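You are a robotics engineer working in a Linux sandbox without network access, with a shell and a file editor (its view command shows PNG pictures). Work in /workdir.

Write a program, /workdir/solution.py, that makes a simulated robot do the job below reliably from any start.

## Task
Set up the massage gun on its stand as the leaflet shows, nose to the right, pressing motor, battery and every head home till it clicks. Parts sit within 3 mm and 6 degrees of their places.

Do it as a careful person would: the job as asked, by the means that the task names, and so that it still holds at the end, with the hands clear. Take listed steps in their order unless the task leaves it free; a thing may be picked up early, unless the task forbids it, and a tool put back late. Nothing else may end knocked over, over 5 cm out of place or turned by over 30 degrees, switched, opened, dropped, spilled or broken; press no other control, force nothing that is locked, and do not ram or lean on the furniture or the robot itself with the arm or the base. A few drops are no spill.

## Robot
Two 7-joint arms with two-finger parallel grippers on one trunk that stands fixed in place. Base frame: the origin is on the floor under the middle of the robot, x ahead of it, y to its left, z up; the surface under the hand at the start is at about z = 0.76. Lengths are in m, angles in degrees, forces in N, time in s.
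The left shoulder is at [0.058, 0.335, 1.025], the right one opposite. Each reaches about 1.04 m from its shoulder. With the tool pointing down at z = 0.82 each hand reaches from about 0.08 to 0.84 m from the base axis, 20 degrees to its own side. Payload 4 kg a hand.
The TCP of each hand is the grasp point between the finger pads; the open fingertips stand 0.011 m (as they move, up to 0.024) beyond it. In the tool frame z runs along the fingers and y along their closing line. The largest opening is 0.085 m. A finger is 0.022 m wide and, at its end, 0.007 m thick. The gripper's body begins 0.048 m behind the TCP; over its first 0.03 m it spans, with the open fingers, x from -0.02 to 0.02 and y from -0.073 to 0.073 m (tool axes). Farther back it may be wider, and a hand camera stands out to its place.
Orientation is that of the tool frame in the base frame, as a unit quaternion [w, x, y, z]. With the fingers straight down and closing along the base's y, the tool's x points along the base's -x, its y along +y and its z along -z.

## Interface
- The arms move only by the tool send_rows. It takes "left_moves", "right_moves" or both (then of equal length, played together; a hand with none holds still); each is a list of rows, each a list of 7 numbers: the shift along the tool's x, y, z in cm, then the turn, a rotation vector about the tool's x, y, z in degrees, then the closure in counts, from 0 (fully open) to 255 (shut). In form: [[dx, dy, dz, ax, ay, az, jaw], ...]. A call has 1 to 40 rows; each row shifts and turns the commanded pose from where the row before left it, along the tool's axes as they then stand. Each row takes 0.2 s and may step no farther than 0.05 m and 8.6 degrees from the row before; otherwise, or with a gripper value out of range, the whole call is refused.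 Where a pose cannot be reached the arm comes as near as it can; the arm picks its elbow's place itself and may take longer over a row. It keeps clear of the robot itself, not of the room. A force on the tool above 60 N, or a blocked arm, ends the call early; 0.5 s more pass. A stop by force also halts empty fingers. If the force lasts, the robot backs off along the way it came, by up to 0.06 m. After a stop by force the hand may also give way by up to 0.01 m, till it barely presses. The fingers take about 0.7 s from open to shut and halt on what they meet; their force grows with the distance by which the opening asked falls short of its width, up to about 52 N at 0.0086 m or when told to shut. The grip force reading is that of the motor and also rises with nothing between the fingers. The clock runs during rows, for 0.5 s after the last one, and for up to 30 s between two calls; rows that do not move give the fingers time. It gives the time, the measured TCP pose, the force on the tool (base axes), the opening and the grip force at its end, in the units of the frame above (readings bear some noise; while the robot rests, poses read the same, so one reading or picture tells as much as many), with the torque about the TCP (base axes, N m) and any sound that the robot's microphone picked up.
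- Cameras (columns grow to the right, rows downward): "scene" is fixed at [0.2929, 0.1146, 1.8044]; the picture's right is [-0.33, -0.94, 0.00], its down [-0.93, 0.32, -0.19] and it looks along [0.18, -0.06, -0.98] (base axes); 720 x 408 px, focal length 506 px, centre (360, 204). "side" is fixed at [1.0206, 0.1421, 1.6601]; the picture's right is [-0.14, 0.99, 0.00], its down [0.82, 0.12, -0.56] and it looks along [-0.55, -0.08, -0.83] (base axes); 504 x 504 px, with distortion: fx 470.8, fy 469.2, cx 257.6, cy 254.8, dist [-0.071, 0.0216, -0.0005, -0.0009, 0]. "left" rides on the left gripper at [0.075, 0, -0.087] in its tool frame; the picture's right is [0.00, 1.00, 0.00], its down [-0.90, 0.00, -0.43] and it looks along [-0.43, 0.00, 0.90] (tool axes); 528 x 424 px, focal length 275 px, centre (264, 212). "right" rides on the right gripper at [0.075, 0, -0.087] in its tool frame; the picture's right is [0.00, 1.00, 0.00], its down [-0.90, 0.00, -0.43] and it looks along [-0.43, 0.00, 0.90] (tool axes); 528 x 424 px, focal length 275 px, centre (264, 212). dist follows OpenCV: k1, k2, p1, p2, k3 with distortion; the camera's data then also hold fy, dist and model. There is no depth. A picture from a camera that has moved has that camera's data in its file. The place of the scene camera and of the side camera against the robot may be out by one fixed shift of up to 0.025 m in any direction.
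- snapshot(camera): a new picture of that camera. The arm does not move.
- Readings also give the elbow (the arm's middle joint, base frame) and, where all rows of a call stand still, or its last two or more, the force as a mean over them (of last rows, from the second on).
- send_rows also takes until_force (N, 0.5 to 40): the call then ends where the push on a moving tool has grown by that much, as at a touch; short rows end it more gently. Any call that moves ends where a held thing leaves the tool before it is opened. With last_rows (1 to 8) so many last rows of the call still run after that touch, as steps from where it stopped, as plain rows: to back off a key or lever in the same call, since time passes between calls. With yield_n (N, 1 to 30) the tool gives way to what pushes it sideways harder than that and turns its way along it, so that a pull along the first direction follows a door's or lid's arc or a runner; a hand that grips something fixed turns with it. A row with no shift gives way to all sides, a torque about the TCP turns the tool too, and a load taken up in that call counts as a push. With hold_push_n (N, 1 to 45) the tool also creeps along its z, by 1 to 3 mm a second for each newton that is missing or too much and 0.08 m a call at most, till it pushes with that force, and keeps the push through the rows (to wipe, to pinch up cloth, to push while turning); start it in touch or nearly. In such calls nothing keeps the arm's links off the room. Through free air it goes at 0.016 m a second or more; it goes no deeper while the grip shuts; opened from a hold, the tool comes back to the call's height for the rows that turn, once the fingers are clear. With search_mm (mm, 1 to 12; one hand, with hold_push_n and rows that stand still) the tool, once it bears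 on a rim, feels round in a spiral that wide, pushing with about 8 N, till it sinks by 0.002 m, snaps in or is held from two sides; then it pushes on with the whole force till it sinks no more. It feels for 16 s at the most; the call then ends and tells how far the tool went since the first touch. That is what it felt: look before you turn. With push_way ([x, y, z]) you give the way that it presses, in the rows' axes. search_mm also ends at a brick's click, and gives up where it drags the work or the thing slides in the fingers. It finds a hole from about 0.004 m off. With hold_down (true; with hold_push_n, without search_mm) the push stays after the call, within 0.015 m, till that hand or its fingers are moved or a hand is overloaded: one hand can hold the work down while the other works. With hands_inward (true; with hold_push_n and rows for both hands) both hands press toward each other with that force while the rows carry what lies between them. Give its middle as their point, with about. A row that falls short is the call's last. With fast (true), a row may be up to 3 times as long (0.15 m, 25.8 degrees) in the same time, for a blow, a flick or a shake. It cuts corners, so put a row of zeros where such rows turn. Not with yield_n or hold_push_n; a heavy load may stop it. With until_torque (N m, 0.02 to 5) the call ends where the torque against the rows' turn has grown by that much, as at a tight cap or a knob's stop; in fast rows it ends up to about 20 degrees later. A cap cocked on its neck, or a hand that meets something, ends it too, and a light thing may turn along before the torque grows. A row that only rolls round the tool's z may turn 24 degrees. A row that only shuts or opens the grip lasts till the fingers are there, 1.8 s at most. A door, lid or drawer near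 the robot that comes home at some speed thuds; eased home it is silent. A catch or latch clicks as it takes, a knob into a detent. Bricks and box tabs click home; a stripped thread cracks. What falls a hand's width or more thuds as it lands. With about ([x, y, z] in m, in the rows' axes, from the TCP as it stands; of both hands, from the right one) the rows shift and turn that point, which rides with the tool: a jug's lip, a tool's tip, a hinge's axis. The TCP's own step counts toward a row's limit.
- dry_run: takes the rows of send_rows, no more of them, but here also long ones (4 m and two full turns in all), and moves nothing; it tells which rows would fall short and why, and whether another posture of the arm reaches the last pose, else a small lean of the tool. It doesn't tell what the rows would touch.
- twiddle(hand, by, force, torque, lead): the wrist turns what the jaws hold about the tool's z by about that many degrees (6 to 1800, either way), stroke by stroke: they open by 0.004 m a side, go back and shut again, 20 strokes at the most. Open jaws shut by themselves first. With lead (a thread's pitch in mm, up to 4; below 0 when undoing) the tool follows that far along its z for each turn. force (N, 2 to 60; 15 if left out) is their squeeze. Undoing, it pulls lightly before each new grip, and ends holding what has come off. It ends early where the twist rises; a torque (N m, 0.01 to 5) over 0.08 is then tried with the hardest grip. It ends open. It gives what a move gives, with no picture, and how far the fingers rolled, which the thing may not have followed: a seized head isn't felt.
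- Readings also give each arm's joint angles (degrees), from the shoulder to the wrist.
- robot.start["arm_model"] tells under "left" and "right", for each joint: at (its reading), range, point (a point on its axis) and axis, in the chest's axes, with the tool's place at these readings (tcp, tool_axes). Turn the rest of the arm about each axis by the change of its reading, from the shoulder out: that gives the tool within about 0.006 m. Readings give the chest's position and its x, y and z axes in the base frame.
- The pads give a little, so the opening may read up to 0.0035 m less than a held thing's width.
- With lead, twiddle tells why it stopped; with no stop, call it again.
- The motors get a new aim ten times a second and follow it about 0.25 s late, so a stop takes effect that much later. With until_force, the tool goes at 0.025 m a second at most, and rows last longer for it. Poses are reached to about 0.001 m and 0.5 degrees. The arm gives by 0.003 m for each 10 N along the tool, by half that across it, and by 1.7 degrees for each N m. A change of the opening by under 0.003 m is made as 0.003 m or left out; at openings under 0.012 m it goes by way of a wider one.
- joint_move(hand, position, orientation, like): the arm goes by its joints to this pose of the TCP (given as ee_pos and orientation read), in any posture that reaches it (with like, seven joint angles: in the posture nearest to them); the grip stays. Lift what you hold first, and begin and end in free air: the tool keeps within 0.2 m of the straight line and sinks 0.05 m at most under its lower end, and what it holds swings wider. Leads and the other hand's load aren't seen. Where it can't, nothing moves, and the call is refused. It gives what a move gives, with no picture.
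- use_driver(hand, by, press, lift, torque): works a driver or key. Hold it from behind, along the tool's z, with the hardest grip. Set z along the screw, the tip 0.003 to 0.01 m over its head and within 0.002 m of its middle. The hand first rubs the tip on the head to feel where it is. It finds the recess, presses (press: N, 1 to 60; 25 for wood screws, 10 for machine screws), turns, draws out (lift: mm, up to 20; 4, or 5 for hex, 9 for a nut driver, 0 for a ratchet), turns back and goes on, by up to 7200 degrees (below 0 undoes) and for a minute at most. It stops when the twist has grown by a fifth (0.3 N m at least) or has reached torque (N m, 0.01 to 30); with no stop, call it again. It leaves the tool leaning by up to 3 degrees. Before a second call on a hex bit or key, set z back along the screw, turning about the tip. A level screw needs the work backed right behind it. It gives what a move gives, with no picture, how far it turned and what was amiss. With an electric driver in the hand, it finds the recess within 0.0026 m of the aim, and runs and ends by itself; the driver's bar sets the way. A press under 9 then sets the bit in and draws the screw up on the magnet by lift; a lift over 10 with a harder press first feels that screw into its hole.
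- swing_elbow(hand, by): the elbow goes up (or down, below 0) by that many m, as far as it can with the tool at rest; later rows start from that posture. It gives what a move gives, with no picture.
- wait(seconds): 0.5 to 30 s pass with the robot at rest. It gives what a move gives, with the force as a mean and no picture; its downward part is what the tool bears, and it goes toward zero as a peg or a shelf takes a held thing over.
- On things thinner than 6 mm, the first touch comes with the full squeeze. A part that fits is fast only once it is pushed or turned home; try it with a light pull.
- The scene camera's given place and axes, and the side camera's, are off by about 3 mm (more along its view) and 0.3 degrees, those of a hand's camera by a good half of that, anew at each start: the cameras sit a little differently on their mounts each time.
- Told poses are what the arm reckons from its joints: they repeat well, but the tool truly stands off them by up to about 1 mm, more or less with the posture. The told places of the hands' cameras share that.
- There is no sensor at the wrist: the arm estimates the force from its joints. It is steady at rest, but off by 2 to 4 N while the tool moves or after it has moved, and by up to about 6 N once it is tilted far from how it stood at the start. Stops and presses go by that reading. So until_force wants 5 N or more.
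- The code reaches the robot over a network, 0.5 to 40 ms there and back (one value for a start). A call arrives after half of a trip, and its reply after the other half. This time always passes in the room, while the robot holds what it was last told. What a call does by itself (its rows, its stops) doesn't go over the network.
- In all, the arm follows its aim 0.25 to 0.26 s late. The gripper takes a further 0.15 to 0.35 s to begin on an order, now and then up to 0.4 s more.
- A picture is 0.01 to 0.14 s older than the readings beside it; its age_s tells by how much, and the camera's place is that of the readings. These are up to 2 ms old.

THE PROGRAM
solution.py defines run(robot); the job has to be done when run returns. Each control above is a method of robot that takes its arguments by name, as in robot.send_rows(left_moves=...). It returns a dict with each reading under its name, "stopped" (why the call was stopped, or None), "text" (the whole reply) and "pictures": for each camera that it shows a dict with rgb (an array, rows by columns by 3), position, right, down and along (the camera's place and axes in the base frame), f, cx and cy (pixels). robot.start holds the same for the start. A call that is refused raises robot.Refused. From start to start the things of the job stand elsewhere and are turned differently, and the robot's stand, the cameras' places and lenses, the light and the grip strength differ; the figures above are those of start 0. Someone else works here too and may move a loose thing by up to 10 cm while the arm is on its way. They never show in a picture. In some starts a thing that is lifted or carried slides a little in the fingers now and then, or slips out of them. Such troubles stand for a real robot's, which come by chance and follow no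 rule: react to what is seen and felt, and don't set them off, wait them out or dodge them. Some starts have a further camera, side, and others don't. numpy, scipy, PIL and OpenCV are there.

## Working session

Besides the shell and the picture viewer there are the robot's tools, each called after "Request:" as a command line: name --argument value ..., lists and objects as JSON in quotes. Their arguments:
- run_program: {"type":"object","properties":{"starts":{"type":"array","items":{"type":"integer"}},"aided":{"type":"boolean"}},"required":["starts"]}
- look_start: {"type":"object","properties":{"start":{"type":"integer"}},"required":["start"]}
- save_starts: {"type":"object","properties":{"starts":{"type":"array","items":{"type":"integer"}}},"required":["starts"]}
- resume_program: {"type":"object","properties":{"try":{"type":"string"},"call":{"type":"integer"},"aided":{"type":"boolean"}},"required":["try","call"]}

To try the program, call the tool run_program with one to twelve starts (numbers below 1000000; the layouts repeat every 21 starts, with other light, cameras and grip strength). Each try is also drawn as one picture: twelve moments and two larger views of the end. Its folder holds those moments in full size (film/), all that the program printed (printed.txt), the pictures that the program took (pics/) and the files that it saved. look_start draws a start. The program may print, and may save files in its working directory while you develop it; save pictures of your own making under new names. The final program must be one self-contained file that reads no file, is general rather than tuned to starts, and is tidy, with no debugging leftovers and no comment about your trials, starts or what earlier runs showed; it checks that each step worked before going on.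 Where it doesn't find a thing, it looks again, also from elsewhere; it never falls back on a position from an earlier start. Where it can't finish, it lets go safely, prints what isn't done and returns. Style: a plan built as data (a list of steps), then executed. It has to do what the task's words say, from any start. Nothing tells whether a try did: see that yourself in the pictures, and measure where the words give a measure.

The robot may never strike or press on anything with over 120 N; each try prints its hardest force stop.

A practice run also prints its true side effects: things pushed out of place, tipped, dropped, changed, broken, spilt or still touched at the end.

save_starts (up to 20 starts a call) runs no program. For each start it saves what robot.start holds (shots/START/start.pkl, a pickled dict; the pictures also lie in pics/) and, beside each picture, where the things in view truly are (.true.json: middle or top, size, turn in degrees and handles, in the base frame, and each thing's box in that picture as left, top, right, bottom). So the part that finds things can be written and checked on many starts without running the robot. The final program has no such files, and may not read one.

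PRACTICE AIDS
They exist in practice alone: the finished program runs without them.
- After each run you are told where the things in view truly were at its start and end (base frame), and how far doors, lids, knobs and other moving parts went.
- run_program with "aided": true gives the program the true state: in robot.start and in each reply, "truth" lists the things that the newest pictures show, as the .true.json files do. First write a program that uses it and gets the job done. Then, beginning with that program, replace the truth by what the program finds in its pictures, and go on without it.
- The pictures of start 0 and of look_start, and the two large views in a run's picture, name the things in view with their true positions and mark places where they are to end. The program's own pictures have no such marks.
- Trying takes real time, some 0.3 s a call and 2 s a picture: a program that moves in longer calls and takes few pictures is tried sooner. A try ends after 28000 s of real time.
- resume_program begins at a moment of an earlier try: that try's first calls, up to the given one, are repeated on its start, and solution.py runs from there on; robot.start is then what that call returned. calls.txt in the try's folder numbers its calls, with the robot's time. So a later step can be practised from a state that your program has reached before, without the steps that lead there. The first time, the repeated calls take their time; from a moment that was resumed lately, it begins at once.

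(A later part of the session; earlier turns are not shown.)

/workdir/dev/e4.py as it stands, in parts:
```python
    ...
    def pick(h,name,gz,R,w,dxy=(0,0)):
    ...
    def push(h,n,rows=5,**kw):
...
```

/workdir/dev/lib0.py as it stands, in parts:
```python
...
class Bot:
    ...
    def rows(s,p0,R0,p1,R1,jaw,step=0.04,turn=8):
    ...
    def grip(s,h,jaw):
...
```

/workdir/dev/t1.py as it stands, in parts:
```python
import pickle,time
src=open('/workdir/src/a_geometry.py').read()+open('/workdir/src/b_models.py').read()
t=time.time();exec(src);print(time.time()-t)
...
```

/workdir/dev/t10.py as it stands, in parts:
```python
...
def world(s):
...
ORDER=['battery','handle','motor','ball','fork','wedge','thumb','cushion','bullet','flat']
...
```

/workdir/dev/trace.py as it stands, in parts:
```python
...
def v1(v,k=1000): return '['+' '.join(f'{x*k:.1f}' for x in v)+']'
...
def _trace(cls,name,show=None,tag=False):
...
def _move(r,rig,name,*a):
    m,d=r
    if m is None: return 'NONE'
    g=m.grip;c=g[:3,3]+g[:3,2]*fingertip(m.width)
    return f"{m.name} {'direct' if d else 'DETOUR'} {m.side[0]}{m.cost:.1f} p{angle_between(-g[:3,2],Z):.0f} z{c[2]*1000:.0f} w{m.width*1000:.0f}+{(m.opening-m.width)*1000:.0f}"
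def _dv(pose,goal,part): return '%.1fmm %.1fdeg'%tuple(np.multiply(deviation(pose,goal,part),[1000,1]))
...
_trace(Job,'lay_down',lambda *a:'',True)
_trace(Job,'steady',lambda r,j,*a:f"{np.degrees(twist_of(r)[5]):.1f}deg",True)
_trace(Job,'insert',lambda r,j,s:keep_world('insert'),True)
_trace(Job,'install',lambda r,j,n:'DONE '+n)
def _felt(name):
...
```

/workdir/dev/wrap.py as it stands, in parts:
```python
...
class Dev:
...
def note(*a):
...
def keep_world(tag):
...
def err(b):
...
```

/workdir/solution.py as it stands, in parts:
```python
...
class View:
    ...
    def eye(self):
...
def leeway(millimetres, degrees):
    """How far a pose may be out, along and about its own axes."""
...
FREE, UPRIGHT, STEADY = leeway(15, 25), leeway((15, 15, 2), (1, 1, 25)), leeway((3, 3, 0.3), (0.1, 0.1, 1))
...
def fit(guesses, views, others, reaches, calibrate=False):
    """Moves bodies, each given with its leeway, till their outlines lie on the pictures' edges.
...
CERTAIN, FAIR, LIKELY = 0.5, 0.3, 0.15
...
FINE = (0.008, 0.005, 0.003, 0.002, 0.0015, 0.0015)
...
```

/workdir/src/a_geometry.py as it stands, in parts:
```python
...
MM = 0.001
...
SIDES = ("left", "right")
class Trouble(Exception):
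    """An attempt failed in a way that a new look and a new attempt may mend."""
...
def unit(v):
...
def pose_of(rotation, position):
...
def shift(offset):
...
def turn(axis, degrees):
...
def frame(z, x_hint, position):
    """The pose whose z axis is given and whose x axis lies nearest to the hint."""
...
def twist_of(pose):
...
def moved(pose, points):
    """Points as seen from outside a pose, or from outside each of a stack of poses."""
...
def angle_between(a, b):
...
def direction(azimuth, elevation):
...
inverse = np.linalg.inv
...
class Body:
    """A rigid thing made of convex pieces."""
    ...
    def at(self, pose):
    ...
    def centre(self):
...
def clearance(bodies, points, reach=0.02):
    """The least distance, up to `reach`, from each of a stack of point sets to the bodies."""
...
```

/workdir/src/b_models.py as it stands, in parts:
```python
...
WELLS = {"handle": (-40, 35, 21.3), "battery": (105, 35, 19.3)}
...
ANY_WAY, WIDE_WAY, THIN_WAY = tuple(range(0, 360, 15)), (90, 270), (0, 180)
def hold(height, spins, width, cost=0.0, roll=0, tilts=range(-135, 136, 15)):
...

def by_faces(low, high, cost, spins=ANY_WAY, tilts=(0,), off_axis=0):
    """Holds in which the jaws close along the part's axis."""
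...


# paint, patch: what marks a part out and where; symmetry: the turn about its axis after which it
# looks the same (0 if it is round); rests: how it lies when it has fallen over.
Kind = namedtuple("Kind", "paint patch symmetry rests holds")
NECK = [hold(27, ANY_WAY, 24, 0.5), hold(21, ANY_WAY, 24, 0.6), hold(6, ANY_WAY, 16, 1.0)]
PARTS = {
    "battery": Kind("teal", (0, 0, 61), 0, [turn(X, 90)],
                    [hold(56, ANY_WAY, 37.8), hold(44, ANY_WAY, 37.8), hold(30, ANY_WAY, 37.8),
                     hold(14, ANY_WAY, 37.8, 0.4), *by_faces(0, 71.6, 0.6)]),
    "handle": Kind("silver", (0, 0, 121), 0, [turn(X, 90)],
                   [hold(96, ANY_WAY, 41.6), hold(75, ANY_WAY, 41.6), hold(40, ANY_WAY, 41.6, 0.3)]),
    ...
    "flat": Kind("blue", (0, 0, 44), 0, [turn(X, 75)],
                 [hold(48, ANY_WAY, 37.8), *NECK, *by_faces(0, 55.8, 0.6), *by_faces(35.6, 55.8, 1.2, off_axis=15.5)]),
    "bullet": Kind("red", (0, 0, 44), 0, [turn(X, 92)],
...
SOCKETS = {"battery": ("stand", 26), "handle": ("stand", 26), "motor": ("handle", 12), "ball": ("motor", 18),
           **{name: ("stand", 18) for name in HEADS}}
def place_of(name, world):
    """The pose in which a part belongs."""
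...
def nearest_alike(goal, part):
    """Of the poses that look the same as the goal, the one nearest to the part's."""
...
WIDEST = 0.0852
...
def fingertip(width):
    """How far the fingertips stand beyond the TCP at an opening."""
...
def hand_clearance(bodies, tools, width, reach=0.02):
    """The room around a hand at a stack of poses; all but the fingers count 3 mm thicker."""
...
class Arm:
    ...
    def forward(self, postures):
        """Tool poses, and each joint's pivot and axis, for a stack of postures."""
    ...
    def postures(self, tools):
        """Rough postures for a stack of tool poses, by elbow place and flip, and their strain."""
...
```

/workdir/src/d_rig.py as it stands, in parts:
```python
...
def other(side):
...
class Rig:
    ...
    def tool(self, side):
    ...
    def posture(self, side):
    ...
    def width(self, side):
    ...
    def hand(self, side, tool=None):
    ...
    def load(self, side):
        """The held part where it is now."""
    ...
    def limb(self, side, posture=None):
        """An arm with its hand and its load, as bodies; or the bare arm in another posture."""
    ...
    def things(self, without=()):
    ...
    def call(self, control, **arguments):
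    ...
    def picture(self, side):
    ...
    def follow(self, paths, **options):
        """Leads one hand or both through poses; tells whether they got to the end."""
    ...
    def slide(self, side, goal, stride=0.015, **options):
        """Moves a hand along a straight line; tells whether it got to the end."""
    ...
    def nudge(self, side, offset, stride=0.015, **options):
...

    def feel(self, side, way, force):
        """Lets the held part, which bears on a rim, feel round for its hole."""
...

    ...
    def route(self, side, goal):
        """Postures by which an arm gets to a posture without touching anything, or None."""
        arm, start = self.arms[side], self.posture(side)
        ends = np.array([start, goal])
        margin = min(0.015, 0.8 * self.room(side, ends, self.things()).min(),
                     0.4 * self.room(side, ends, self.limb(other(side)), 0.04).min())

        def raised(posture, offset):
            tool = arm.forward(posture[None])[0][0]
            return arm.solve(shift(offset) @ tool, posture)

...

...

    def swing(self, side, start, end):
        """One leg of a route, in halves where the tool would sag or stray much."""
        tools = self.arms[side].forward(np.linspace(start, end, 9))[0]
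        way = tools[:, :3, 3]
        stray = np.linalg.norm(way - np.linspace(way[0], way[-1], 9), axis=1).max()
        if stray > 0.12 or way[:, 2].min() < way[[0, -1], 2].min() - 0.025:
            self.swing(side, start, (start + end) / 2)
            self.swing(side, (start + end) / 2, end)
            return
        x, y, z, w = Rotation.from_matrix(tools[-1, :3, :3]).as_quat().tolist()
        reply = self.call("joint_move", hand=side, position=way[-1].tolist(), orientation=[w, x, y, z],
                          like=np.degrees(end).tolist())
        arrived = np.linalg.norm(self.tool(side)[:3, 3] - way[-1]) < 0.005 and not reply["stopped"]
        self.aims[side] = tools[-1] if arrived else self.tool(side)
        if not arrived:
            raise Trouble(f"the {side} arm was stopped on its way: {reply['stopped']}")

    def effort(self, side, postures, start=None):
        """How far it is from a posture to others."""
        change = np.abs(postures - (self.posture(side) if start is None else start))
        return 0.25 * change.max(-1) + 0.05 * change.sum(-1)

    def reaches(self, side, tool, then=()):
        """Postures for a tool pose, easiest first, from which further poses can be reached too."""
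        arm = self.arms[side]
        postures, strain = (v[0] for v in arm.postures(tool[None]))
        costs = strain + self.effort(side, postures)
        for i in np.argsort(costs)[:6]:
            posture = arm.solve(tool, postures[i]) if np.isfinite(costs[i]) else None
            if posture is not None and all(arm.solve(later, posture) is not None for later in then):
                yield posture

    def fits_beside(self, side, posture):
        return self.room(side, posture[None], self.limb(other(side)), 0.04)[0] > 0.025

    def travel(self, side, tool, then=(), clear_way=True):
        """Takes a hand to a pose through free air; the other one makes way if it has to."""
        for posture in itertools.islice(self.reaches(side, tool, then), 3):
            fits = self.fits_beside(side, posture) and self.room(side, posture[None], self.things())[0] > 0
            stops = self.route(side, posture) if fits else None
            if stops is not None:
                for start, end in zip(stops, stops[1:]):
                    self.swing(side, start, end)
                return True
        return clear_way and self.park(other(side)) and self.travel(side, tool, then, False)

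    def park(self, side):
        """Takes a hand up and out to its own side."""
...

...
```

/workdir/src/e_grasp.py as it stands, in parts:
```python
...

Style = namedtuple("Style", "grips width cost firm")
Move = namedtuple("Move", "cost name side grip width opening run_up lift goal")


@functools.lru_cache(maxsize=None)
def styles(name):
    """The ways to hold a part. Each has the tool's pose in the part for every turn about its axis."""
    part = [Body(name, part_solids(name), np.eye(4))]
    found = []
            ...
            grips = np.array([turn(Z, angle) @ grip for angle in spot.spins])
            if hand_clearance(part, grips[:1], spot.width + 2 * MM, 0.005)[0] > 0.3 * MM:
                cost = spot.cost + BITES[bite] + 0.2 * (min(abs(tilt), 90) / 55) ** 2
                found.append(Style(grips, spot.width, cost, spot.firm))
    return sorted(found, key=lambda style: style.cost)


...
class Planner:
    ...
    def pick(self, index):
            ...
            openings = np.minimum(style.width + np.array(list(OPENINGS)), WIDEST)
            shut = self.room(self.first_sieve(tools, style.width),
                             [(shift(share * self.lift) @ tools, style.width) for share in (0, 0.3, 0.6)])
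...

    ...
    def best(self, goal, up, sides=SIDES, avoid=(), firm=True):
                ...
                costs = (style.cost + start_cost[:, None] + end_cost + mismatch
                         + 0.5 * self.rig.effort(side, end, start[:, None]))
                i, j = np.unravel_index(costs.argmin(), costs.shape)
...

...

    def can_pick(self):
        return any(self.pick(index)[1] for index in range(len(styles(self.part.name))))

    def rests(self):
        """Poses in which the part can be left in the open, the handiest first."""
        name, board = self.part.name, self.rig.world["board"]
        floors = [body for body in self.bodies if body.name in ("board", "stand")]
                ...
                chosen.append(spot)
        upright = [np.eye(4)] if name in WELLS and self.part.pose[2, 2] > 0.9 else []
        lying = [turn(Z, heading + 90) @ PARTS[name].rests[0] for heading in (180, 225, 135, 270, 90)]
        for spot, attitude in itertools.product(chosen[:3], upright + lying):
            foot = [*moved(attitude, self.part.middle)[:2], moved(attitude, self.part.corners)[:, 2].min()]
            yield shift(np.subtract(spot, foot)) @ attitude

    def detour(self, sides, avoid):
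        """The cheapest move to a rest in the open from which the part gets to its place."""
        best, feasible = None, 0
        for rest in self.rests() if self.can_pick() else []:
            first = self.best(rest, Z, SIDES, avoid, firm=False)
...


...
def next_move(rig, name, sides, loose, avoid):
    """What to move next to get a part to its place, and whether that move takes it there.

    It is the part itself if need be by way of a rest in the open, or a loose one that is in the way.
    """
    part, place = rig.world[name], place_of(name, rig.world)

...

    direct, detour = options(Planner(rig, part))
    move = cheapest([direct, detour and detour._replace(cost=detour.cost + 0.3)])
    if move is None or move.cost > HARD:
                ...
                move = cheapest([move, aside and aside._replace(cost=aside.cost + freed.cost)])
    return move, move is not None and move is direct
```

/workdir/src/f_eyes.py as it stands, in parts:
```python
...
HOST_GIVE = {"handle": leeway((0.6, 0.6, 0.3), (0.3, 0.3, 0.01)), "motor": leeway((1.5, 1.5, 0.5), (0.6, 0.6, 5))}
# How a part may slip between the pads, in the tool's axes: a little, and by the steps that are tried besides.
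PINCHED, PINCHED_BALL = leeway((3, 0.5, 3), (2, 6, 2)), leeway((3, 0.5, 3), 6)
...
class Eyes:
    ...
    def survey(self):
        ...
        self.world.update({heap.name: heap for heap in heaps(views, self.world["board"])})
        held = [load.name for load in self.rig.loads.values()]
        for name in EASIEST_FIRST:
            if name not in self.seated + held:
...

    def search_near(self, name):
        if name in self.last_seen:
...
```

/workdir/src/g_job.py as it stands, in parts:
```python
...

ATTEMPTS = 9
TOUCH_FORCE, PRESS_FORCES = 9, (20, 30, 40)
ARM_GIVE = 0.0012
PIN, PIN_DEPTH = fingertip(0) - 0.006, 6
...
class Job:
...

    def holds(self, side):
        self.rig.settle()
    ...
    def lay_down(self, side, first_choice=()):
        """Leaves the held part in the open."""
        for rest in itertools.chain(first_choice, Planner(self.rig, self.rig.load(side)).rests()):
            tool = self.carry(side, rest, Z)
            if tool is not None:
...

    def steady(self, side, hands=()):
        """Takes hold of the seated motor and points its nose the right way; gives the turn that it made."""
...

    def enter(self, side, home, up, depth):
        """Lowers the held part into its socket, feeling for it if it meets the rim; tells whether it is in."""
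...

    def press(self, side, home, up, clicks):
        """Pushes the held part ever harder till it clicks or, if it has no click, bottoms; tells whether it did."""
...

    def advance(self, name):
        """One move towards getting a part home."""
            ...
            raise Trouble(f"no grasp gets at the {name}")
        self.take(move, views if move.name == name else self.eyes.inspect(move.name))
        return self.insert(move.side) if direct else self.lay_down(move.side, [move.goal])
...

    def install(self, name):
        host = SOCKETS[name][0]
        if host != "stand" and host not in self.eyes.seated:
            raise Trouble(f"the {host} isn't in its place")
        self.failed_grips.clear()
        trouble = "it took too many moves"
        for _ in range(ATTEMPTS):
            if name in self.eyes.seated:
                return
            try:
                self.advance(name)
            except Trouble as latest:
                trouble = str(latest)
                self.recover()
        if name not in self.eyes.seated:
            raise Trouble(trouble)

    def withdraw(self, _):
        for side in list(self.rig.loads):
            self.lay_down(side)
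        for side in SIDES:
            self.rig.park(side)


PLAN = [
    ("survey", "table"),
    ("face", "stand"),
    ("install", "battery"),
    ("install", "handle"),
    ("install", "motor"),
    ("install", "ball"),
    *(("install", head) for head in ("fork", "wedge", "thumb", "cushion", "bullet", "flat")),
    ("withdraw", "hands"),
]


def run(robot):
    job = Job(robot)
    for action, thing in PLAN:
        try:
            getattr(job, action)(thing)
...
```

```bash
cd /workdir; cp -r src /workdir/src_bak3; python3 - <<'E'
def rep(f,a,b):
    s=open(f).read(); assert s.count(a)==1,(f,a,s.count(a)); open(f,'w').write(s.replace(a,b))
def between(f,a,b,new):
    s=open(f).read(); i=s.index(a); j=s.index(b,i) if b else len(s); open(f,'w').write(s[:i]+new+s[j:])
D='src/d_rig.py'
between(D,'    def swing(self','    def effort(','''    def swing(self, side, start, end):
        """One leg of a route, in halves where the tool would sag or stray much; tells whether it ended as planned."""
        tools = self.arms[side].forward(np.linspace(start, end, 9))[0]
        way = tools[:, :3, 3]
        stray = np.linalg.norm(way - np.linspace(way[0], way[-1], 9), axis=1).max()
        if stray > 0.12 or way[:, 2].min() < way[[0, -1], 2].min() - 0.025:
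            return self.swing(side, start, (start + end) / 2) and self.swing(side, (start + end) / 2, end)
        x, y, z, w = Rotation.from_matrix(tools[-1, :3, :3]).as_quat().tolist()
        try:
            self.call("joint_move", hand=side, position=way[-1].tolist(), orientation=[w, x, y, z],
                      like=np.degrees(end).tolist())
        except Trouble:
            self.lead(side, start, end)
        arrived = np.linalg.norm(self.tool(side)[:3, 3] - way[-1]) < 0.005 and not self.now["stopped"]
        self.aims[side] = tools[-1] if arrived else self.tool(side)
        if self.now["stopped"]:
            raise Trouble(f"the {side} arm was stopped on its way")
        return arrived and np.abs(self.posture(side) - end).max() < 0.5

    def lead(self, side, start, end):
        """Leads the tool by rows along the way that it has between two postures."""
        tools = self.arms[side].forward(np.linspace(start, end, 17))[0]
        steps = np.array([twist_of(inverse(a) @ b) for a, b in zip(tools, tools[1:])])
        count = int(16 * max(np.linalg.norm(steps[:, :3], axis=1).max() / 0.025,
                             np.linalg.norm(steps[:, 3:], axis=1).max() / 0.09, np.abs(end - start).max() / 1.6)) + 2
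        tools = self.arms[side].forward(np.linspace(start, end, count))[0]
        if self.slide(side, tools[0]):
            all(self.follow({side: tools[first:first + 40]}) for first in range(1, count, 40))

''')
between(D,'    def fits_beside(','    def park(','''    def travel(self, side, tool, then=(), clear_way=True):
        """Takes a hand to a pose through free air; the other one makes way if it has to."""
        for _ in range(3):
            routes = (self.route(side, posture) for posture in itertools.islice(self.reaches(side, tool, then), 3))
            stops = next(filter(None, routes), None)
            if stops is None:
                break
            if all(self.swing(side, start, end) for start, end in zip(stops, stops[1:])):
                return True
        return clear_way and self.park(other(side)) and self.travel(side, tool, then, False)

''')
rep(D,'''        ends = np.array([start, goal])
        margin = min(0.015, 0.8 * self.room(side, ends, self.things()).min(),
                     0.4 * self.room(side, ends, self.limb(other(side)), 0.04).min())
''','''        ends = np.array([start, goal])
        room, gap = self.room(side, ends, self.things()), self.room(side, ends, self.limb(other(side)), 0.04)
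        if room[1] <= 0 or gap[1] <= 0.025:
            return None
        margin = min(0.015, 0.8 * room.min(), 0.4 * gap.min())
''')
rep(D,'''    def feel(self''','''    def push(self, offsets, force):
        """Shifts one hand or both slowly till a force is met."""
        shares = np.arange(1, 21) / 20
        self.follow({side: [shift(share * offset) @ self.aims[side] for share in shares]
                     for side, offset in offsets.items()}, until_force=force)

    def feel(self''')

rep('src/b_models.py',''', *by_faces(0, 55.8, 0.6), *by_faces(35.6, 55.8, 1.2, off_axis=15.5)]),''',''', *by_faces(0, 55.8, 0.6)]),''')
between('src/b_models.py','def by_faces','\n\n# paint, patch','''def by_faces(low, high, cost, spins=ANY_WAY, tilts=(0,)):
    """Holds in which the jaws close along the part's axis."""
    return [hold((low + high) / 2, spins, high - low, cost, roll, tilts)._replace(firm=False) for roll in (90, -90)]
''')

G='src/e_grasp.py'
rep(G,'''    def rests(self):
        """Poses in which the part can be left in the open, the handiest first."""
''','''    def rests(self, makeshift=False):
        """Poses in which the part can be left in the open, the handiest first; makeshift ones needn't last."""
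''')
between(G,'        upright = [np.eye(4)] if name in WELLS','            foot = [*moved','''        upright = [np.eye(4)] if name in WELLS and self.part.pose[2, 2] > 0.9 else []
        attitudes = upright + [turn(Z, heading + 90) @ PARTS[name].rests[0] for heading in (180, 225, 135, 270, 90)]
        if makeshift:
            attitudes = [turn(Z, angle) @ attitude for angle in (0, 45, -45, 90, -90)
                         for attitude in (pose_of(self.part.pose[:3, :3], 0), np.eye(4))]
        for spot, attitude in itertools.product(chosen[:3], attitudes):
''')
rep(G,'+ 0.5 * self.rig.effort(side, end, start[:, None]))','+ 0.8 * self.rig.effort(side, end, start[:, None]))')

F='src/f_eyes.py'
rep(F,'''# How a part may slip''','''SEATED = leeway(2, (2, 2, 10))
# How a part may slip''')
rep(F,'''        held = [load.name for load in self.rig.loads.values()]
''','''        self.verify(views)
        held = [load.name for load in self.rig.loads.values()]
''')
rep(F,'''    def search_near(self''','''    def verify(self, views):
        """Measures the seated parts; one that even a closer look doesn't bear out is lost, with what it carries."""
        for name in list(self.seated):
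            part = self.world[name]
            found = fit([(part, SEATED)], views, self.others(name), FINE)[0]
            if found.quality < FAIR:
                found = fit([(part, SEATED)], self.close_views(part, 2), self.others(name), FINE)[0]
            if found.quality < 0 or SOCKETS[name][0] not in ["stand", *self.seated]:
                self.seated.remove(name)
                self.forget(part)
            else:
                self.update(found.body)

    def look_over(self):
        """Measures the stand and all that is seated on it."""
        views = self.close_views(self.world["stand"], 3, distance=0.3)
        self.update(fit([(self.world["stand"], STEADY)], views, self.others("stand"), FINE)[0].body)
        self.verify(views)

    def search_near(self''')

J='src/g_job.py'
rep(J,'''        for rest in itertools.chain(first_choice, Planner(self.rig, self.rig.load(side)).rests()):
''','''        planner = Planner(self.rig, self.rig.load(side))
        for rest in itertools.chain(first_choice, planner.rests(), planner.rests(makeshift=True)):
''')
between(J,'    def steady(self','    def enter(','''    def steady(self, sides, hands=()):
        """Takes hold of the seated motor and points its nose the right way; gives the hand that holds it."""
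        rig, motor = self.rig, self.world["motor"]
        move = Planner(rig, motor, besides=hands).best(motor.pose, Z, sides)
        if move is None:
            raise Trouble("there is no room to hold the motor")
        self.grasp(move._replace(lift=0 * Z), [])
        held = self.world["motor"].pose
        goal, pose = (frame(pose[:3, 2], self.world["stand"].pose[:3, 0], pose[:3, 3]) for pose in (held, motor.pose))
        rig.slide(move.side, goal @ inverse(held) @ rig.aims[move.side], until_force=15)
        self.eyes.update(motor.at(pose))
        return move.side

''')
between(J,'    def press(self','    def advance(','''    def press(self, side, home, up, clicks, braces):
        """Pushes the held part ever harder till it clicks or, if it has no click, bottoms; tells whether it did.

        A hand that braces the work pushes back as far, since the arms give.
        """
        rig, name = self.rig, self.rig.loads[side].name
        line = inverse(frame(up, X + Y, rig.tool(side)[:3, 3]))

        def is_home():
            return abs(self.short_of(side, home, up)) < 0.003 if name == "handle" else rig.clicks > clicks

        for force in PRESS_FORCES[:1] if name == "handle" else PRESS_FORCES:
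            if is_home() or np.linalg.norm(moved(line, rig.tool(side)[:3, 3])[:2]) > 0.007:
                break
            reach = max(0, self.short_of(side, home, up)) + force * ARM_GIVE + 0.004
            rig.push({side: -reach * up, **dict.fromkeys(braces, reach * up)}, force)
        return is_home()

    def insert(self, side):
        """Puts the held part in its place and lets go of it."""
        rig, name = self.rig, self.rig.loads[side].name
        place, depth = place_of(name, self.world), SOCKETS[name][1] * MM
        up = place[:3, 2]
        if self.carry(side, place, up) is None:
            self.lay_down(side)
            raise Trouble(f"the {name} can't be put in as it is held")
        views = self.watch(side, place)
        home, clicks, braces = self.line_up(side, views), rig.clicks, []
        try:
            rig.slide(side, shift((depth + 0.009) * up) @ home, 0.005, until_force=TOUCH_FORCE)
            home = self.line_up(side, [rig.picture(camera) for camera in (side, other(side))[:len(views)]])
            if name == "ball":
                before = self.world["motor"].pose
                braces.append(self.steady([other(side)], [rig.hand(side, home), rig.hand(side)]))
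                home = self.world["motor"].pose @ inverse(before) @ home
            up = place_of(name, self.world)[:3, 2]
            rig.slide(side, shift((depth + 0.005) * up) @ home)
            if not self.enter(side, home, up, depth):
                raise Trouble(f"the {name} doesn't find its way in")
            if not self.press(side, home, up, clicks, braces):
                raise Trouble(f"the {name} doesn't go home")
            self.release(side, up, RELEASE)
        except Trouble:
            rig.slide(side, shift(BACK_OFF * up) @ home, 0.005, until_force=20)
            if self.short_of(side, home, up) < depth - 0.004 and self.holds(side):
                self.release(side, up, RELEASE)
            raise
        finally:
            for brace in braces:
                self.let_go(brace, Z, WIDEST)
        self.eyes.seated.append(name)
        self.eyes.update(self.world[name].at(nearest_alike(place_of(name, self.world), self.world[name])))

''')
between(J,'    def install(self',None,'''    def install(self, name):
        """Gets a part home, and first what takes it if that has come adrift."""
        self.failed_grips.clear()
        trouble = "it took too many moves"
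        for _ in range(ATTEMPTS):
            if name in self.eyes.seated:
                return
            if SOCKETS[name][0] != "stand":
                self.install(SOCKETS[name][0])
            try:
                self.advance(name)
            except Trouble as latest:
                trouble = str(latest)
                self.recover()
        if name not in self.eyes.seated:
            raise Trouble(trouble)

    def mend(self, _):
        """Looks the set over, puts back what has come out and points the nose again if it has turned."""
        self.eyes.look_over()
        for name in PARTS:
            self.install(name)
        if angle_between(self.world["motor"].pose[:3, 0], self.world["stand"].pose[:3, 0]) > 3:
            self.let_go(self.steady(SIDES), Z, WIDEST)
            self.eyes.look_over()

    def withdraw(self, _):
        for side in list(self.rig.loads):
            self.lay_down(side)
        for side in SIDES:
            self.rig.park(side)

    def check(self, _):
        amiss = [name for name in PARTS if name not in self.eyes.seated or np.greater(
            deviation(self.world[name].pose, place_of(name, self.world), self.world[name]), TOLERANCE).any()]
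        if amiss:
            raise Trouble("out of place: " + ", ".join(amiss))


PLAN = [
    ("survey", "table"),
    ("face", "stand"),
    ("install", "battery"),
    ("install", "handle"),
    ("install", "motor"),
    ("install", "ball"),
    *(("install", head) for head in ("fork", "wedge", "thumb", "cushion", "bullet", "flat")),
    ("mend", "set"),
    ("withdraw", "hands"),
    ("check", "set"),
]


def run(robot):
    job = Job(robot)
    for action, thing in PLAN:
        try:
            getattr(job, action)(thing)
        except Exception as trouble:
            print(f"Not done: {action} the {thing} ({trouble}).")
''')
rep(J,'ATTEMPTS = 9\n','ATTEMPTS = 9\nTOLERANCE = (0.003, 6)\n')

T='dev/trace.py'
rep(T,'''lambda r,j,*a:f"{np.degrees(twist_of(r)[5]):.1f}deg",True)''','''lambda r,j,*a:r,True)
_trace(Rig,'lead',lambda r,rig,side,a,b:f"{side} {np.degrees(b-a).round().astype(int)} off {np.degrees(rig.posture(side)-b).round().astype(int)}")
def _ver(r,e,views):
    keep_world('verify')
    if e.seated: return ' '.join(f"{n}:{_dv(e.world[n].pose,place_of(n,e.world),e.world[n])}" for n in e.seated)
_trace(Eyes,'verify',_ver);_trace(Eyes,'look_over',None,True)
_g=Job.grasp
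def _grasp(j,m,v):
    lg=j.let_go
    def spy(side,*a):
        t=j.failed_grips[-1];note('MISS',m.name,'off(tool)',v1((inverse(t)@j.rig.tool(side))[:3,3]),'F',v1(j.rig.force(side),1),f"w{j.rig.width(side)*1000:.1f}",'z',v1(t[:3,2],1),err(j.world[m.name]));lg(side,*a)
    j.let_go=spy
    try: return _g(j,m,v)
    finally: del j.let_go
Job.grasp=_grasp
def _tb(name):
    fn=getattr(Job,name)
    def w(*a):
        try: return fn(*a)
        except Trouble: raise
        except Exception: note(traceback.format_exc());raise
    setattr(Job,name,w)
for _n in ('survey','face','install','mend','withdraw','check'): _tb(_n)''')
rep(T,"lambda r,j,n:'DONE '+n)","lambda r,j,n:None if (n in Dev.done) else (Dev.done.add(n) or 'DONE '+n));Dev.done=set()")
E
grep -n "fits_beside" src/*.py; grep -n "^Solid\|^class Trouble" -A3 src/a_geometry.py | head; ./mk.sh dev/wrap.py dev/trace.py; cat dev/t10.py; python3 -m pyflakes solution.py 2>&1 | head
```

```text
23:class Trouble(Exception):
24-    """An attempt failed in a way that a new look and a new attempt may mend."""
25-
26-
2158 solution.py
exec(open('/workdir/dev/off.py').read())
def describe(m,part):
    g=m.grip;t=part.pose@g;u=m.goal@g;c=g[:3,3]+g[:3,2]*fingertip(m.width)
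    az=lambda v:np.degrees(np.arctan2(v[1],v[0]))
    return f"{m.side[0]}{m.cost:.1f} p{angle_between(-g[:3,2],Z):.0f} z{c[2]*1000:.0f} w{m.width*1000:.0f}+{(m.opening-m.width)*1000:.0f}"
def world(s):
    L=pickle.load(open(rundir(s)+'/log.pkl','rb'))
    class R: start=L['start']
    rig=Rig(R);setworld(rig,pickle.load(open(f'/tmp/W{s}.pkl','rb')));return rig
ORDER=['battery','handle','motor','ball','fork','wedge','thumb','cushion','bullet','flat']
if __name__=='__main__':
  for s in map(int,sys.argv[1:]):
    rig=world(s);line=str(s);T0=time.time()
    if s in(10,11): rig.world['stand']=rig.world['stand'].at(rig.world['board'].pose@shift([0,-0.025,0.014]))
    for i,n in enumerate(ORDER):
        line+=f" | {n[:3]}";t=time.time()
        for k in range(4):
            m,final=next_move(rig,n,['right'] if n=='ball' else SIDES,ORDER[i:],())
            if m is None: line+=' NONE';break
            if not final or m.cost>1.3: line+=' '+('' if final else f'>{m.name[:3]} ')+describe(m,rig.world[m.name])+('' if final else f" @{(moved(inverse(rig.world['board'].pose),m.goal[:3,3])[:2]*1000).round()}")
            rig.world[m.name]=rig.world[m.name].at(m.goal)
            if final: break
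        if time.time()-t>10: line+=f' T{time.time()-t:.0f}'
        rig.world[n]=rig.world[n].at(place_of(n,rig.world))
    print(line,f'{time.time()-T0:.0f}s',flush=True)
python3.13: No module named pyflakes
```

```bash
cd /workdir; sed -i 's/            if SOCKETS\[name\]\[0\] != "stand":/            if SOCKETS[name][0] not in ["stand", *self.eyes.seated]:/' src/g_job.py; mkdir -p keep; cp /tmp/W*.pkl keep/; export OMP_NUM_THREADS=1; (python3 dev/t10.py 0 1 2 3 4 5 > /tmp/o1 2>&1 &  python3 dev/t10.py 6 7 8 9 10 > /tmp/o2 2>&1; wait); cat /tmp/o1 /tmp/o2 | sed 's/ | [a-z]\{3\}\( |\|$\)/\1/g; s/ @\[[^]]*\]//g'
```

```text
0 | bat r1.6 p60 z39 w38+20 | mot | for >for r5.8 p90 z35 w71+15 r2.5 p75 z49 w36+20 T19 | wed l2.1 p15 z25 w24+20 | thu r1.4 p45 z44 w21+20 | bul | fla r3.4 p90 z48 w38+20 25s
1 | bat >han r1.1 p0 z82 w42+20 | mot | for l2.0 p75 z41 w36+20 | wed l1.9 p15 z25 w24+20 | cus | fla r2.6 p75 z47 w38+20 6s
/workdir/src/a_geometry.py:31: RuntimeWarning: invalid value encountered in divide
  return v / np.linalg.norm(v, axis=-1, keepdims=True)
2 | bat r2.7 p60 z55 w38+20 | mot | for >for r5.3 p90 z6 w16+20 r2.2 p90 z50 w36+20 | wed l1.9 p15 z25 w24+20 | cus | fla 13s
3 | bat >bat r2.8 p90 z36 w72+14 | mot | for r2.3 p30 z58 w35+20 | wed l2.6 p30 z54 w34+20 | cus | bul r2.6 p90 z46 w22+20 | fla r2.5 p75 z47 w38+20 9s
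4 | bat >bat r4.2 p105 z31 w38+20 | mot | for | wed l2.0 p15 z25 w24+20 | cus | bul >bul r5.1 p90 z52 w22+20 r1.7 p60 z45 w22+20 T12 | fla 16s
5 | bat >bat r3.2 p90 z36 w72+14 | mot | for r5.0 p45 z26 w24+7 | wed l2.0 p15 z25 w24+20 | cus | fla NONE 12s
6 | han | bal | for >for r5.5 p90 z35 w71+15 r2.2 p60 z41 w36+20 T16 | wed l2.6 p30 z54 w34+20 | cus | bul >bul r5.9 p90 z40 w24+12 r1.8 p60 z45 w22+20 T11 | fla r2.1 p75 z46 w38+20 32s
7 | han | bal | for l2.0 p45 z59 w35+20 | wed l2.4 p15 z25 w24+20 | cus | fla 4s
/workdir/src/a_geometry.py:31: RuntimeWarning: invalid value encountered in divide
  return v / np.linalg.norm(v, axis=-1, keepdims=True)
8 | bat >bat r2.7 p90 z36 w72+14 | mot | bal >bal l3.1 p45 z47 w46+20 r1.4 p30 z45 w46+12 | wed l2.4 p15 z25 w24+20 | thu l2.0 p30 z38 w28+20 | bul r1.7 p75 z45 w22+20 | fla >fla r5.1 p75 z20 w24+20 13s
9 | bat r1.8 p45 z40 w38+20 | mot | bal >bal l3.1 p45 z43 w46+20 r2.0 p60 z52 w46+20 | for r2.0 p75 z49 w36+20 | wed l2.2 p15 z25 w24+20 | thu l1.4 p30 z38 w28+20 | bul l1.3 p30 z48 w22+20 | fla l2.9 p75 z47 w38+20 12s
10 | bat >bat r4.2 p90 z44 w38+20 | mot | bal >bal l3.1 p45 z47 w46+20 r1.5 p45 z47 w46+20 | for r4.2 p45 z26 w24+12 | wed l2.5 p15 z25 w24+20 | thu l2.3 p15 z25 w24+20 | bul >bul r4.2 p90 z37 w74+11 l2.0 p45 z45 w22+20 | fla NONE 22s
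```

```bash
cd /workdir; cat > dev/ed.py <<'E'
def rep(f,a,b):
    s=open(f).read(); assert s.count(a)==1,(f,a,s.count(a)); open(f,'w').write(s.replace(a,b))
def between(f,a,b,new):
    s=open(f).read(); i=s.index(a); j=s.index(b,i) if b else len(s); open(f,'w').write(s[:i]+new+s[j:])
A,B,C,D,G,F,J=['/workdir/src/'+n+'.py' for n in ('a_geometry','b_models','c_vision','d_rig','e_grasp','f_eyes','g_job')]
E
python3 - <<'E'
exec(open('dev/ed.py').read())
rep(G,'"grips width cost firm"','"grips usable width cost firm"')
rep(G,'''            if hand_clearance(part, grips[:1], spot.width + 2 * MM, 0.005)[0] > 0.3 * MM:
''','''            usable = hand_clearance(part, grips if PARTS[name].symmetry else grips[:1], spot.width + 2 * MM, MM) > 0.3 * MM
            if usable.any():
''')
rep(G,'Style(grips, spot.width','Style(grips, usable, spot.width')
rep(G,'shut = self.room(self.first_sieve(tools, style.width),','shut = self.room(self.first_sieve(tools, style.width) * style.usable,')
s=open('dev/t10.py').read()
s=s.replace("/tmp/W","/workdir/keep/W").replace("if __name__","import os\nif os.environ.get('O'): ORDER[4:]=os.environ['O'].split()\nif __name__").replace("line+=f\" | {n[:3]}\";t=time.time()","line+=f\" | {n[:3]}\";t=time.time()\n        if os.environ.get('ONLY') and n not in os.environ['ONLY']: rig.world[n]=rig.world[n].at(place_of(n,rig.world));continue")
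open('dev/t10.py','w').write(s)
E
export OMP_NUM_THREADS=1 ONLY="fork wedge thumb"; f() { O="$1 cushion bullet flat" python3 -W ignore dev/t10.py 1 3 7 9 | sed 's/ | [a-z]\{3\}\( |\|$\)/\1/g;s/ | [a-z]\{3\}\( |\|$\)/\1/g;s/ | [a-z]\{3\}\( |\|$\)/\1/g; s/ @\[[^]]*\]//g'; }; (f "fork wedge thumb" > /tmp/o1 & f "wedge fork thumb" > /tmp/o2; wait; f "wedge thumb fork" > /tmp/o3 & f "fork thumb wedge" > /tmp/o4; wait); for i in 1 2 3 4; do cat /tmp/o$i; echo; done
```

```text
1 | for l2.0 p75 z41 w36+20 | wed l2.7 p15 z54 w34+20 | fla 2s
3 | for r2.3 p30 z58 w35+20 | wed l2.6 p30 z54 w34+20 | fla 2s
7 | for l2.0 p45 z59 w35+20 | wed l2.7 p15 z54 w34+20 | fla 1s
9 | for r2.0 p75 z49 w36+20 | wed l2.5 p45 z52 w34+20 | thu l1.4 p30 z38 w28+20 | fla 1s

1 | for l3.5 p75 z49 w36+20 | fla 5s
3 | for r3.2 p45 z59 w35+20 | fla 3s
7 | for l2.7 p45 z59 w35+20 | fla 3s
9 | for r3.4 p75 z49 w36+20 | thu l1.4 p30 z38 w28+20 | fla 3s

1 | for l3.5 p75 z49 w36+20 | fla 4s
3 | for r3.2 p45 z59 w35+20 | fla 3s
7 | for l2.7 p45 z59 w35+20 | fla 4s
9 | thu l1.4 p30 z38 w28+20 | for r3.4 p75 z49 w36+20 | fla 4s

1 | for l2.0 p75 z41 w36+20 | wed l2.7 p15 z54 w34+20 | fla 2s
3 | for r2.3 p30 z58 w35+20 | wed l2.6 p30 z54 w34+20 | fla 1s
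7 | for l2.0 p45 z59 w35+20 | wed l2.7 p15 z54 w34+20 | fla 1s
9 | for r2.0 p75 z49 w36+20 | wed l2.5 p45 z52 w34+20 | fla 1s
```

```bash
cd /workdir; python3 - <<'E'
import cv2,numpy as np,json
ims=[]
for s in (5,10):
    im=cv2.imread(f'shots/{s}/pics/000_right.png');ims.append(cv2.resize(im,None,fx=1.4,fy=1.4))
cv2.imwrite('v/a.png',np.hstack(ims))
E
```

```text
(no output)
```

View /workdir/v/a.png

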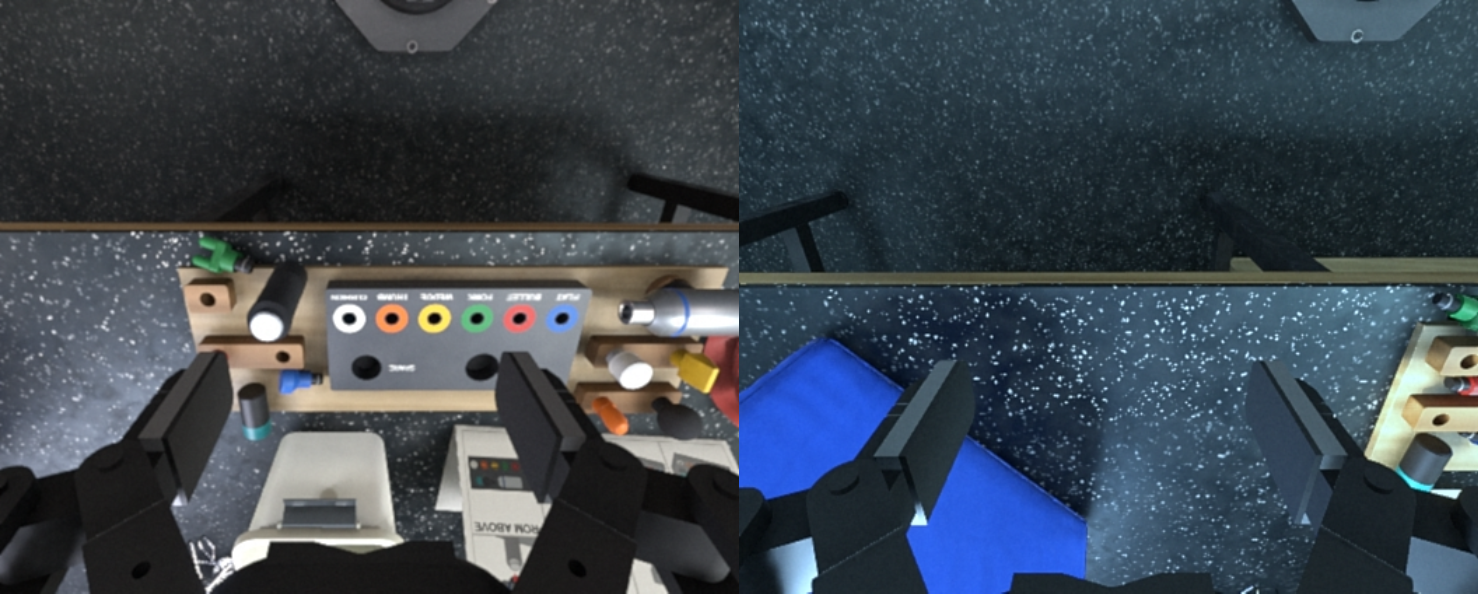

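```bash
cd /workdir; cat > dev/t19.py <<'E'
__name__='x';exec(open('/workdir/dev/t10.py').read())
name=sys.argv[1]
for s in map(int,sys.argv[2:]):
    rig=world(s)
    if s in(10,11): rig.world['stand']=rig.world['stand'].at(rig.world['board'].pose@shift([0,-0.025,0.014]))
    part=rig.world[name];B=inverse(rig.world['board'].pose)
    print(s,'at',moved(B,part.centre())*1000,'axis',B[:3,:3]@part.pose[:3,2],'stand',moved(B,rig.world['stand'].pose[:3,3])*1000,'box',moved(B,rig.world['box'].pose[:3,3])*1000)
    for n in ORDER:
        if n!=name: rig.world[n]=rig.world[n].at(place_of(n,rig.world))
    for wo in ([],['box'],['battery'],['cushion','thumb','wedge'],['handle','motor','ball'],[n for n in ORDER if n!=name]):
        p=Planner(rig,part,wo);best=[]
        for i,st in enumerate(styles(name)):
            for side,(q,c) in p.pick(i)[1].items():
                j=c.min(1).argmin();g=st.grips[j];best.append((round(st.cost+c.min(),1),side[0],f"p{angle_between(-g[:3,2],Z):.0f} z{(g[:3,3]+g[:3,2]*fingertip(st.width))[2]*1000:.0f} w{st.width*1000:.0f}",str((part.pose@g)[:3,2].round(1))))
        print('  ',wo[:4],sorted(best)[:2])
E
OMP_NUM_THREADS=1 python3 -W ignore dev/t19.py flat 5 10
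```

```text
5 at [189.02  41.12  28.65] axis [ 0.94 -0.21  0.27] stand [ -1.09 -24.1   13.93] box [158.09 276.06   0.29]
   [] []
   ['box'] []
   ['battery'] []
   ['cushion', 'thumb', 'wedge'] []
   ['handle', 'motor', 'ball'] []
   ['battery', 'handle', 'motor', 'ball'] []
10 at [215.12  36.72  28.62] axis [-0.93  0.25  0.28] stand [ -0. -25.  14.] box [147.7  276.19   0.09]
   [] []
   ['box'] []
   ['battery'] []
   ['cushion', 'thumb', 'wedge'] []
   ['handle', 'motor', 'ball'] []
   ['battery', 'handle', 'motor', 'ball'] []
```

```bash
cd /workdir; cat > dev/t20.py <<'E'
__name__='x';exec(open('/workdir/dev/t10.py').read())
name=sys.argv[1]
for s in map(int,sys.argv[2:]):
    rig=world(s)
    if s in(10,11): rig.world['stand']=rig.world['stand'].at(rig.world['board'].pose@shift([0,-0.025,0.014]))
    part=rig.world[name]
    for n in ORDER:
        if n!=name: rig.world[n]=rig.world[n].at(place_of(n,rig.world))
    bodies=rig.things([name]);rows=[]
    for i,st in enumerate(styles(name)):
        T=part.pose@st.grips;ok=(T[:,2,2]<-0.3)&st.usable
        if not ok.any(): continue
        T=T[ok];G=st.grips[ok]
        r=np.array([np.minimum(hand_clearance([b],T,st.width+0.007,0.01),hand_clearance([b],T,st.width,0.01)) for b in bodies])
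        strain=rig.arms['right'].postures(T)[1].min(1)
        for j in range(len(T)):
            g=G[j];rows.append((round(r[:,j].min()*1000,1),bodies[r[:,j].argmin()].name,f"p{angle_between(-g[:3,2],Z):.0f} z{(g[:3,3]+g[:3,2]*fingertip(st.width))[2]*1000:.0f} w{st.width*1000:.0f}",str(T[j,:3,2].round(1)),round(strain[j],1)))
    print(s)
    for r in sorted(rows,reverse=True)[:7]: print('  ',*r)
    print('   faces',[r for r in sorted(rows,reverse=True) if 'w56' in r[2]][:3])
E
OMP_NUM_THREADS=1 python3 -W ignore dev/t20.py flat 5 10
```

```text
5
   2.7 board p60 z47 w38 [-0.4  0.4 -0.8] inf
   1.3 board p45 z47 w38 [-0.3  0.6 -0.8] 0.4
   0.6 board p90 z21 w24 [-0.1 -0.3 -1. ] 0.1
   0.3 board p90 z21 w24 [-0.1 -0.3 -1. ] 0.1
   0.2 board p60 z46 w38 [-0.4  0.4 -0.8] inf
   0.2 board p30 z46 w38 [-0.1  0.8 -0.6] 0.0
   0.2 board p30 z46 w38 [-0.1  0.8 -0.6] 0.0
   faces [(np.float64(-8.1), 'box', 'p90 z28 w56', '[-0.4 -0.2 -0.9]', np.float64(inf)), (np.float64(-9.1), 'stand', 'p90 z28 w56', '[ 0.2 -0.3 -0.9]', np.float64(0.0)), (np.float64(-9.1), 'stand', 'p90 z28 w56', '[ 0.2 -0.3 -0.9]', np.float64(0.0))]
10
   1.3 box p75 z47 w38 [-0.3  0.1 -0.9] inf
   1.2 board p90 z48 w38 [-0.3  0.3 -0.9] inf
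   -0.0 board p75 z47 w38 [-0.3  0.1 -0.9] inf
   -0.1 board p90 z28 w56 [-0.3  0.3 -0.9] inf
   -0.2 board p105 z49 w38 [-0.2  0.6 -0.8] inf
   -0.6 board p90 z28 w56 [-0.5  0.4 -0.8] inf
   -0.6 board p105 z49 w38 [-0.4  0.6 -0.7] inf
   faces [(np.float64(-0.1), 'board', 'p90 z28 w56', '[-0.3  0.3 -0.9]', np.float64(inf)), (np.float64(-0.6), 'board', 'p90 z28 w56', '[-0.5  0.4 -0.8]', np.float64(inf)), (np.float64(-1.5), 'board', 'p90 z28 w56', '[-0.   0.3 -1. ]', np.float64(0.0))]
```

```bash
cd /workdir; python3 - <<'E'
exec(open('dev/ed.py').read())
rep(G,'''opening run_up lift goal")
''','''opening run_up lift goal")
Shove = namedtuple("Shove", "cost name side tool offset")
# The tool's poses with the tips of the shut fingers at the origin.
POKES = np.array([frame(direction(azimuth, lean - 90), direction(heading, 0), 0) @ shift(-fingertip(0) * Z)
                  for azimuth, lean in [(0, 0), *itertools.product(range(0, 360, 45), [22])]
                  for heading in range(0, 360, 30)])
''')
between(G,'    def can_pick(self','    def rests(','''    def pick_cost(self):
        """What the easiest grasp costs, wherever the part is to go."""
        least = np.inf
        for index, style in enumerate(styles(self.part.name)):
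            if style.cost < least:
                least = min([least, *(style.cost + costs.min() for _, costs in self.pick(index)[1].values())])
        return least

    def poke(self, offset):
        """The handiest way for shut fingers to push the part by an offset; None if there is none."""
        spot = moved(self.part.pose, np.array(PARTS[self.part.name].patch) * MM)
        rises = np.repeat([-0.003, 0.003, 0.008], len(POKES))
        tools = np.tile(shift(spot) @ POKES, (3, 1, 1))
        tools[:, 2, 3] += rises
        meets = touches = hand_clearance([self.part], tools, 0, MM) < -0.004
        for _ in range(16):
            tools[touches, :3, 3] -= 0.004 * unit(offset)
            touches = np.minimum(*(hand_clearance([self.part], backed_off(tools, Z, back), 0, 0.003)
                                   for back in (0, 0.015))) < 0.002
        room = self.room(0.01 * (meets & ~touches), [(shift(share * offset) @ backed_off(tools, Z, back), 0)
                                                     for share in (0, 0.5, 1) for back in (0, 0.02, BACK_OFF)])
        strains = self.strains(tools, backed_off(tools, Z), shift(offset) @ tools) if room.max() > 0 else {}
        costs = {side: (strain + 0.3 * self.rig.effort(side, postures)).min(1) + tightness(room, 0.001) + 30 * rises
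                 for side, (postures, strain) in strains.items()}
        return cheapest(Shove(cost.min(), self.part.name, side, tools[cost.argmin()], offset)
                        for side, cost in costs.items() if np.isfinite(cost.min()))

    def shove(self, misses):
        """A push that brings a part out of a tight corner; None if no push makes it much easier to take."""
        board, present = self.rig.world["board"], self.pick_cost() + 0.6 * misses
        if present < 2.2 or self.part.pose[2, 2] > 0.9:
            return None
        points = moved(self.part.pose, self.part.corners) + 0.003 * Z
        walls = [body for body in self.bodies[1:] if body is not board] + [Body("holders", board.solids[1:], board.pose)]
        offsets = [length * direction(azimuth, 0) for azimuth in range(0, 360, 20) for length in (0.02, 0.035, 0.06)]
        least = min(0, clearance(self.bodies, points[None])[0]) - MM
        offsets = [offset for offset in offsets if moved(inverse(board.pose), self.part.centre() + offset)[1] > -0.12
                   and clearance(self.bodies, points + np.linspace(0.2, 1, 5)[:, None, None] * offset).min() > least]
        offsets.sort(key=lambda offset: 0.15 * np.linalg.norm(offset) - clearance(walls, (points + offset)[None], 0.025)[0])
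        shoves = []
        for poke in itertools.islice(filter(None, map(self.poke, offsets)), 6):
            after = Planner(self.rig, self.part.at(shift(poke.offset) @ self.part.pose)).pick_cost()
            shoves += [poke._replace(cost=after + 0.4 * poke.cost)] if after < present - 1 else []
        return cheapest(shoves)

''')
rep(G,'self.rests() if self.can_pick() else []','self.rests() if np.isfinite(self.pick_cost()) else []')
between(G,'    """What to move next to get','    part, place = rig','''    """What to move next to get a part to its place, and whether that move takes it there.

    It is the part itself, if need be after a shove or by way of a rest in the open, or a loose one that is in the way.
    """
''')
rep(G,'''    direct, detour = options(Planner(rig, part))
''','''    planner = Planner(rig, part)
    direct, detour = options(planner)
''')
rep(G,'''    return move, move is not None and move is direct
''','''    if move is None or move.cost > EASY and move.name == name:
        move = planner.shove(len(avoid)) or move
    return move, move is not None and move is direct
''')
rep(J,'''    def holds(self, side):''','''    def shove(self, move):
        """Pushes a part aside with shut fingers."""
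        rig, side, part = self.rig, move.side, self.world[move.name]
        rig.grip(side, 0)
        if not rig.travel(side, backed_off(move.tool, Z), [move.tool, shift(move.offset) @ move.tool]):
            raise Trouble(f"there is no way to the {part.name}")
        if rig.slide(side, move.tool, 0.005, until_force=TOUCH_FORCE):
            rig.nudge(side, move.offset + 0.004 * unit(move.offset), 0.003, until_force=TOUCH_FORCE)
            self.world[part.name] = part.at(shift(move.offset) @ part.pose)
        rig.slide(side, backed_off(rig.tool(side), Z), 0.005, until_force=15)
        rig.grip(side, WIDEST / 2)

    def holds(self, side):''')
rep(J,'''        self.take(move, views if''','''        if isinstance(move, Shove):
            return self.shove(move)
        self.take(move, views if''')
rep('dev/trace.py',"    if m is None: return 'NONE'\n","    if m is None: return 'NONE'\n    if isinstance(m,Shove): return f'{m.name} SHOVE {m.side[0]}{m.cost:.1f} {v1(m.offset)} z{v1(m.tool[:3,2],1)}'\n")
rep('dev/t10.py',"            if not final or m.cost>1.3","            if isinstance(m,Shove): line+=f' SHOVE{m.cost:.1f}{(m.offset*1000).round()}';rig.world[n]=rig.world[n].at(shift(m.offset)@rig.world[n].pose);continue\n            if not final or m.cost>1.3")
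E
cat > dev/plan.sh <<'E'
export OMP_NUM_THREADS=1; cd /workdir
(python3 -W ignore dev/t10.py 0 1 2 3 4 5 > /tmp/o1 2>&1 &  python3 -W ignore dev/t10.py 6 7 8 9 10 > /tmp/o2 2>&1; wait); cat /tmp/o1 /tmp/o2 | sed 's/ | [a-z]\{3\}\( |\|$\)/\1/g;s/ | [a-z]\{3\}\( |\|$\)/\1/g;s/ | [a-z]\{3\}\( |\|$\)/\1/g; s/ @\[[^]]*\]//g; s/ | wed l2[^|]*//; s/  */ /g'
E
bash dev/plan.sh
```

```text
0 | bat r1.6 p60 z39 w38+20 | for SHOVE0.6[ 10. -59. 0.] T15| thu r1.4 p45 z44 w21+20 | fla SHOVE1.1[ 27. -22. 0.] r1.6 p75 z46 w38+20 26s
1 | bat >han r1.1 p0 z82 w42+20 | for l2.0 p75 z41 w36+20| fla r2.6 p75 z47 w38+20 6s
2 | bat r2.7 p60 z55 w38+20 | for >for r5.3 p90 z6 w16+20 r2.2 p90 z50 w36+20| fla 10s
3 | bat >bat r2.8 p90 z36 w72+14 | for r2.3 p30 z58 w35+20| bul r2.6 p90 z46 w22+20 | fla r2.5 p75 z47 w38+20 8s
4 | bat >bat r4.2 p105 z31 w38+20 T12| bul >bul r5.1 p90 z52 w22+20 r1.7 p60 z45 w22+20 T19 | fla 33s
5 | bat >bat r3.2 p90 z36 w72+14 | for >for r5.3 p105 z7 w16+20 r2.3 p90 z50 w36+20| fla SHOVE0.7[60. 0. 0.] 16s
6 | for SHOVE0.7[ 10. -59. 0.] r1.5 p60 z43 w36+20 T14| bul SHOVE1.8[ 15. -13. 0.] r2.8 p90 z46 w22+20 T23 | fla r2.1 p75 z46 w38+20 41s
7 | for l2.0 p45 z59 w35+20| fla 3s
8 | bat >bat r2.7 p90 z36 w72+14 | bal >bal l3.1 p45 z47 w46+20 r1.4 p30 z45 w46+12| thu l2.0 p30 z38 w28+20 | bul r1.7 p75 z45 w22+20 | fla >fla r5.1 p75 z20 w24+20 11s
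9 | bat r1.8 p45 z40 w38+20 | bal >bal l3.1 p45 z43 w46+20 r2.0 p60 z52 w46+20 | for r2.0 p75 z49 w36+20| thu l1.4 p30 z38 w28+20 | bul l1.3 p30 z48 w22+20 | fla l2.9 p75 z47 w38+20 11s
10 | bat >bat r4.2 p90 z44 w38+20 | bal >bal l3.1 p45 z47 w46+20 r1.5 p45 z47 w46+20 | for SHOVE1.2[10. 59. 0.] r1.9 p60 z57 w35+20 T10| thu l2.3 p15 z25 w24+20 | bul >bul r4.2 p90 z37 w74+11 l2.0 p45 z45 w22+20 | fla SHOVE1.2[ 33. -12. 0.] r1.8 p75 z46 w38+20 33s
```

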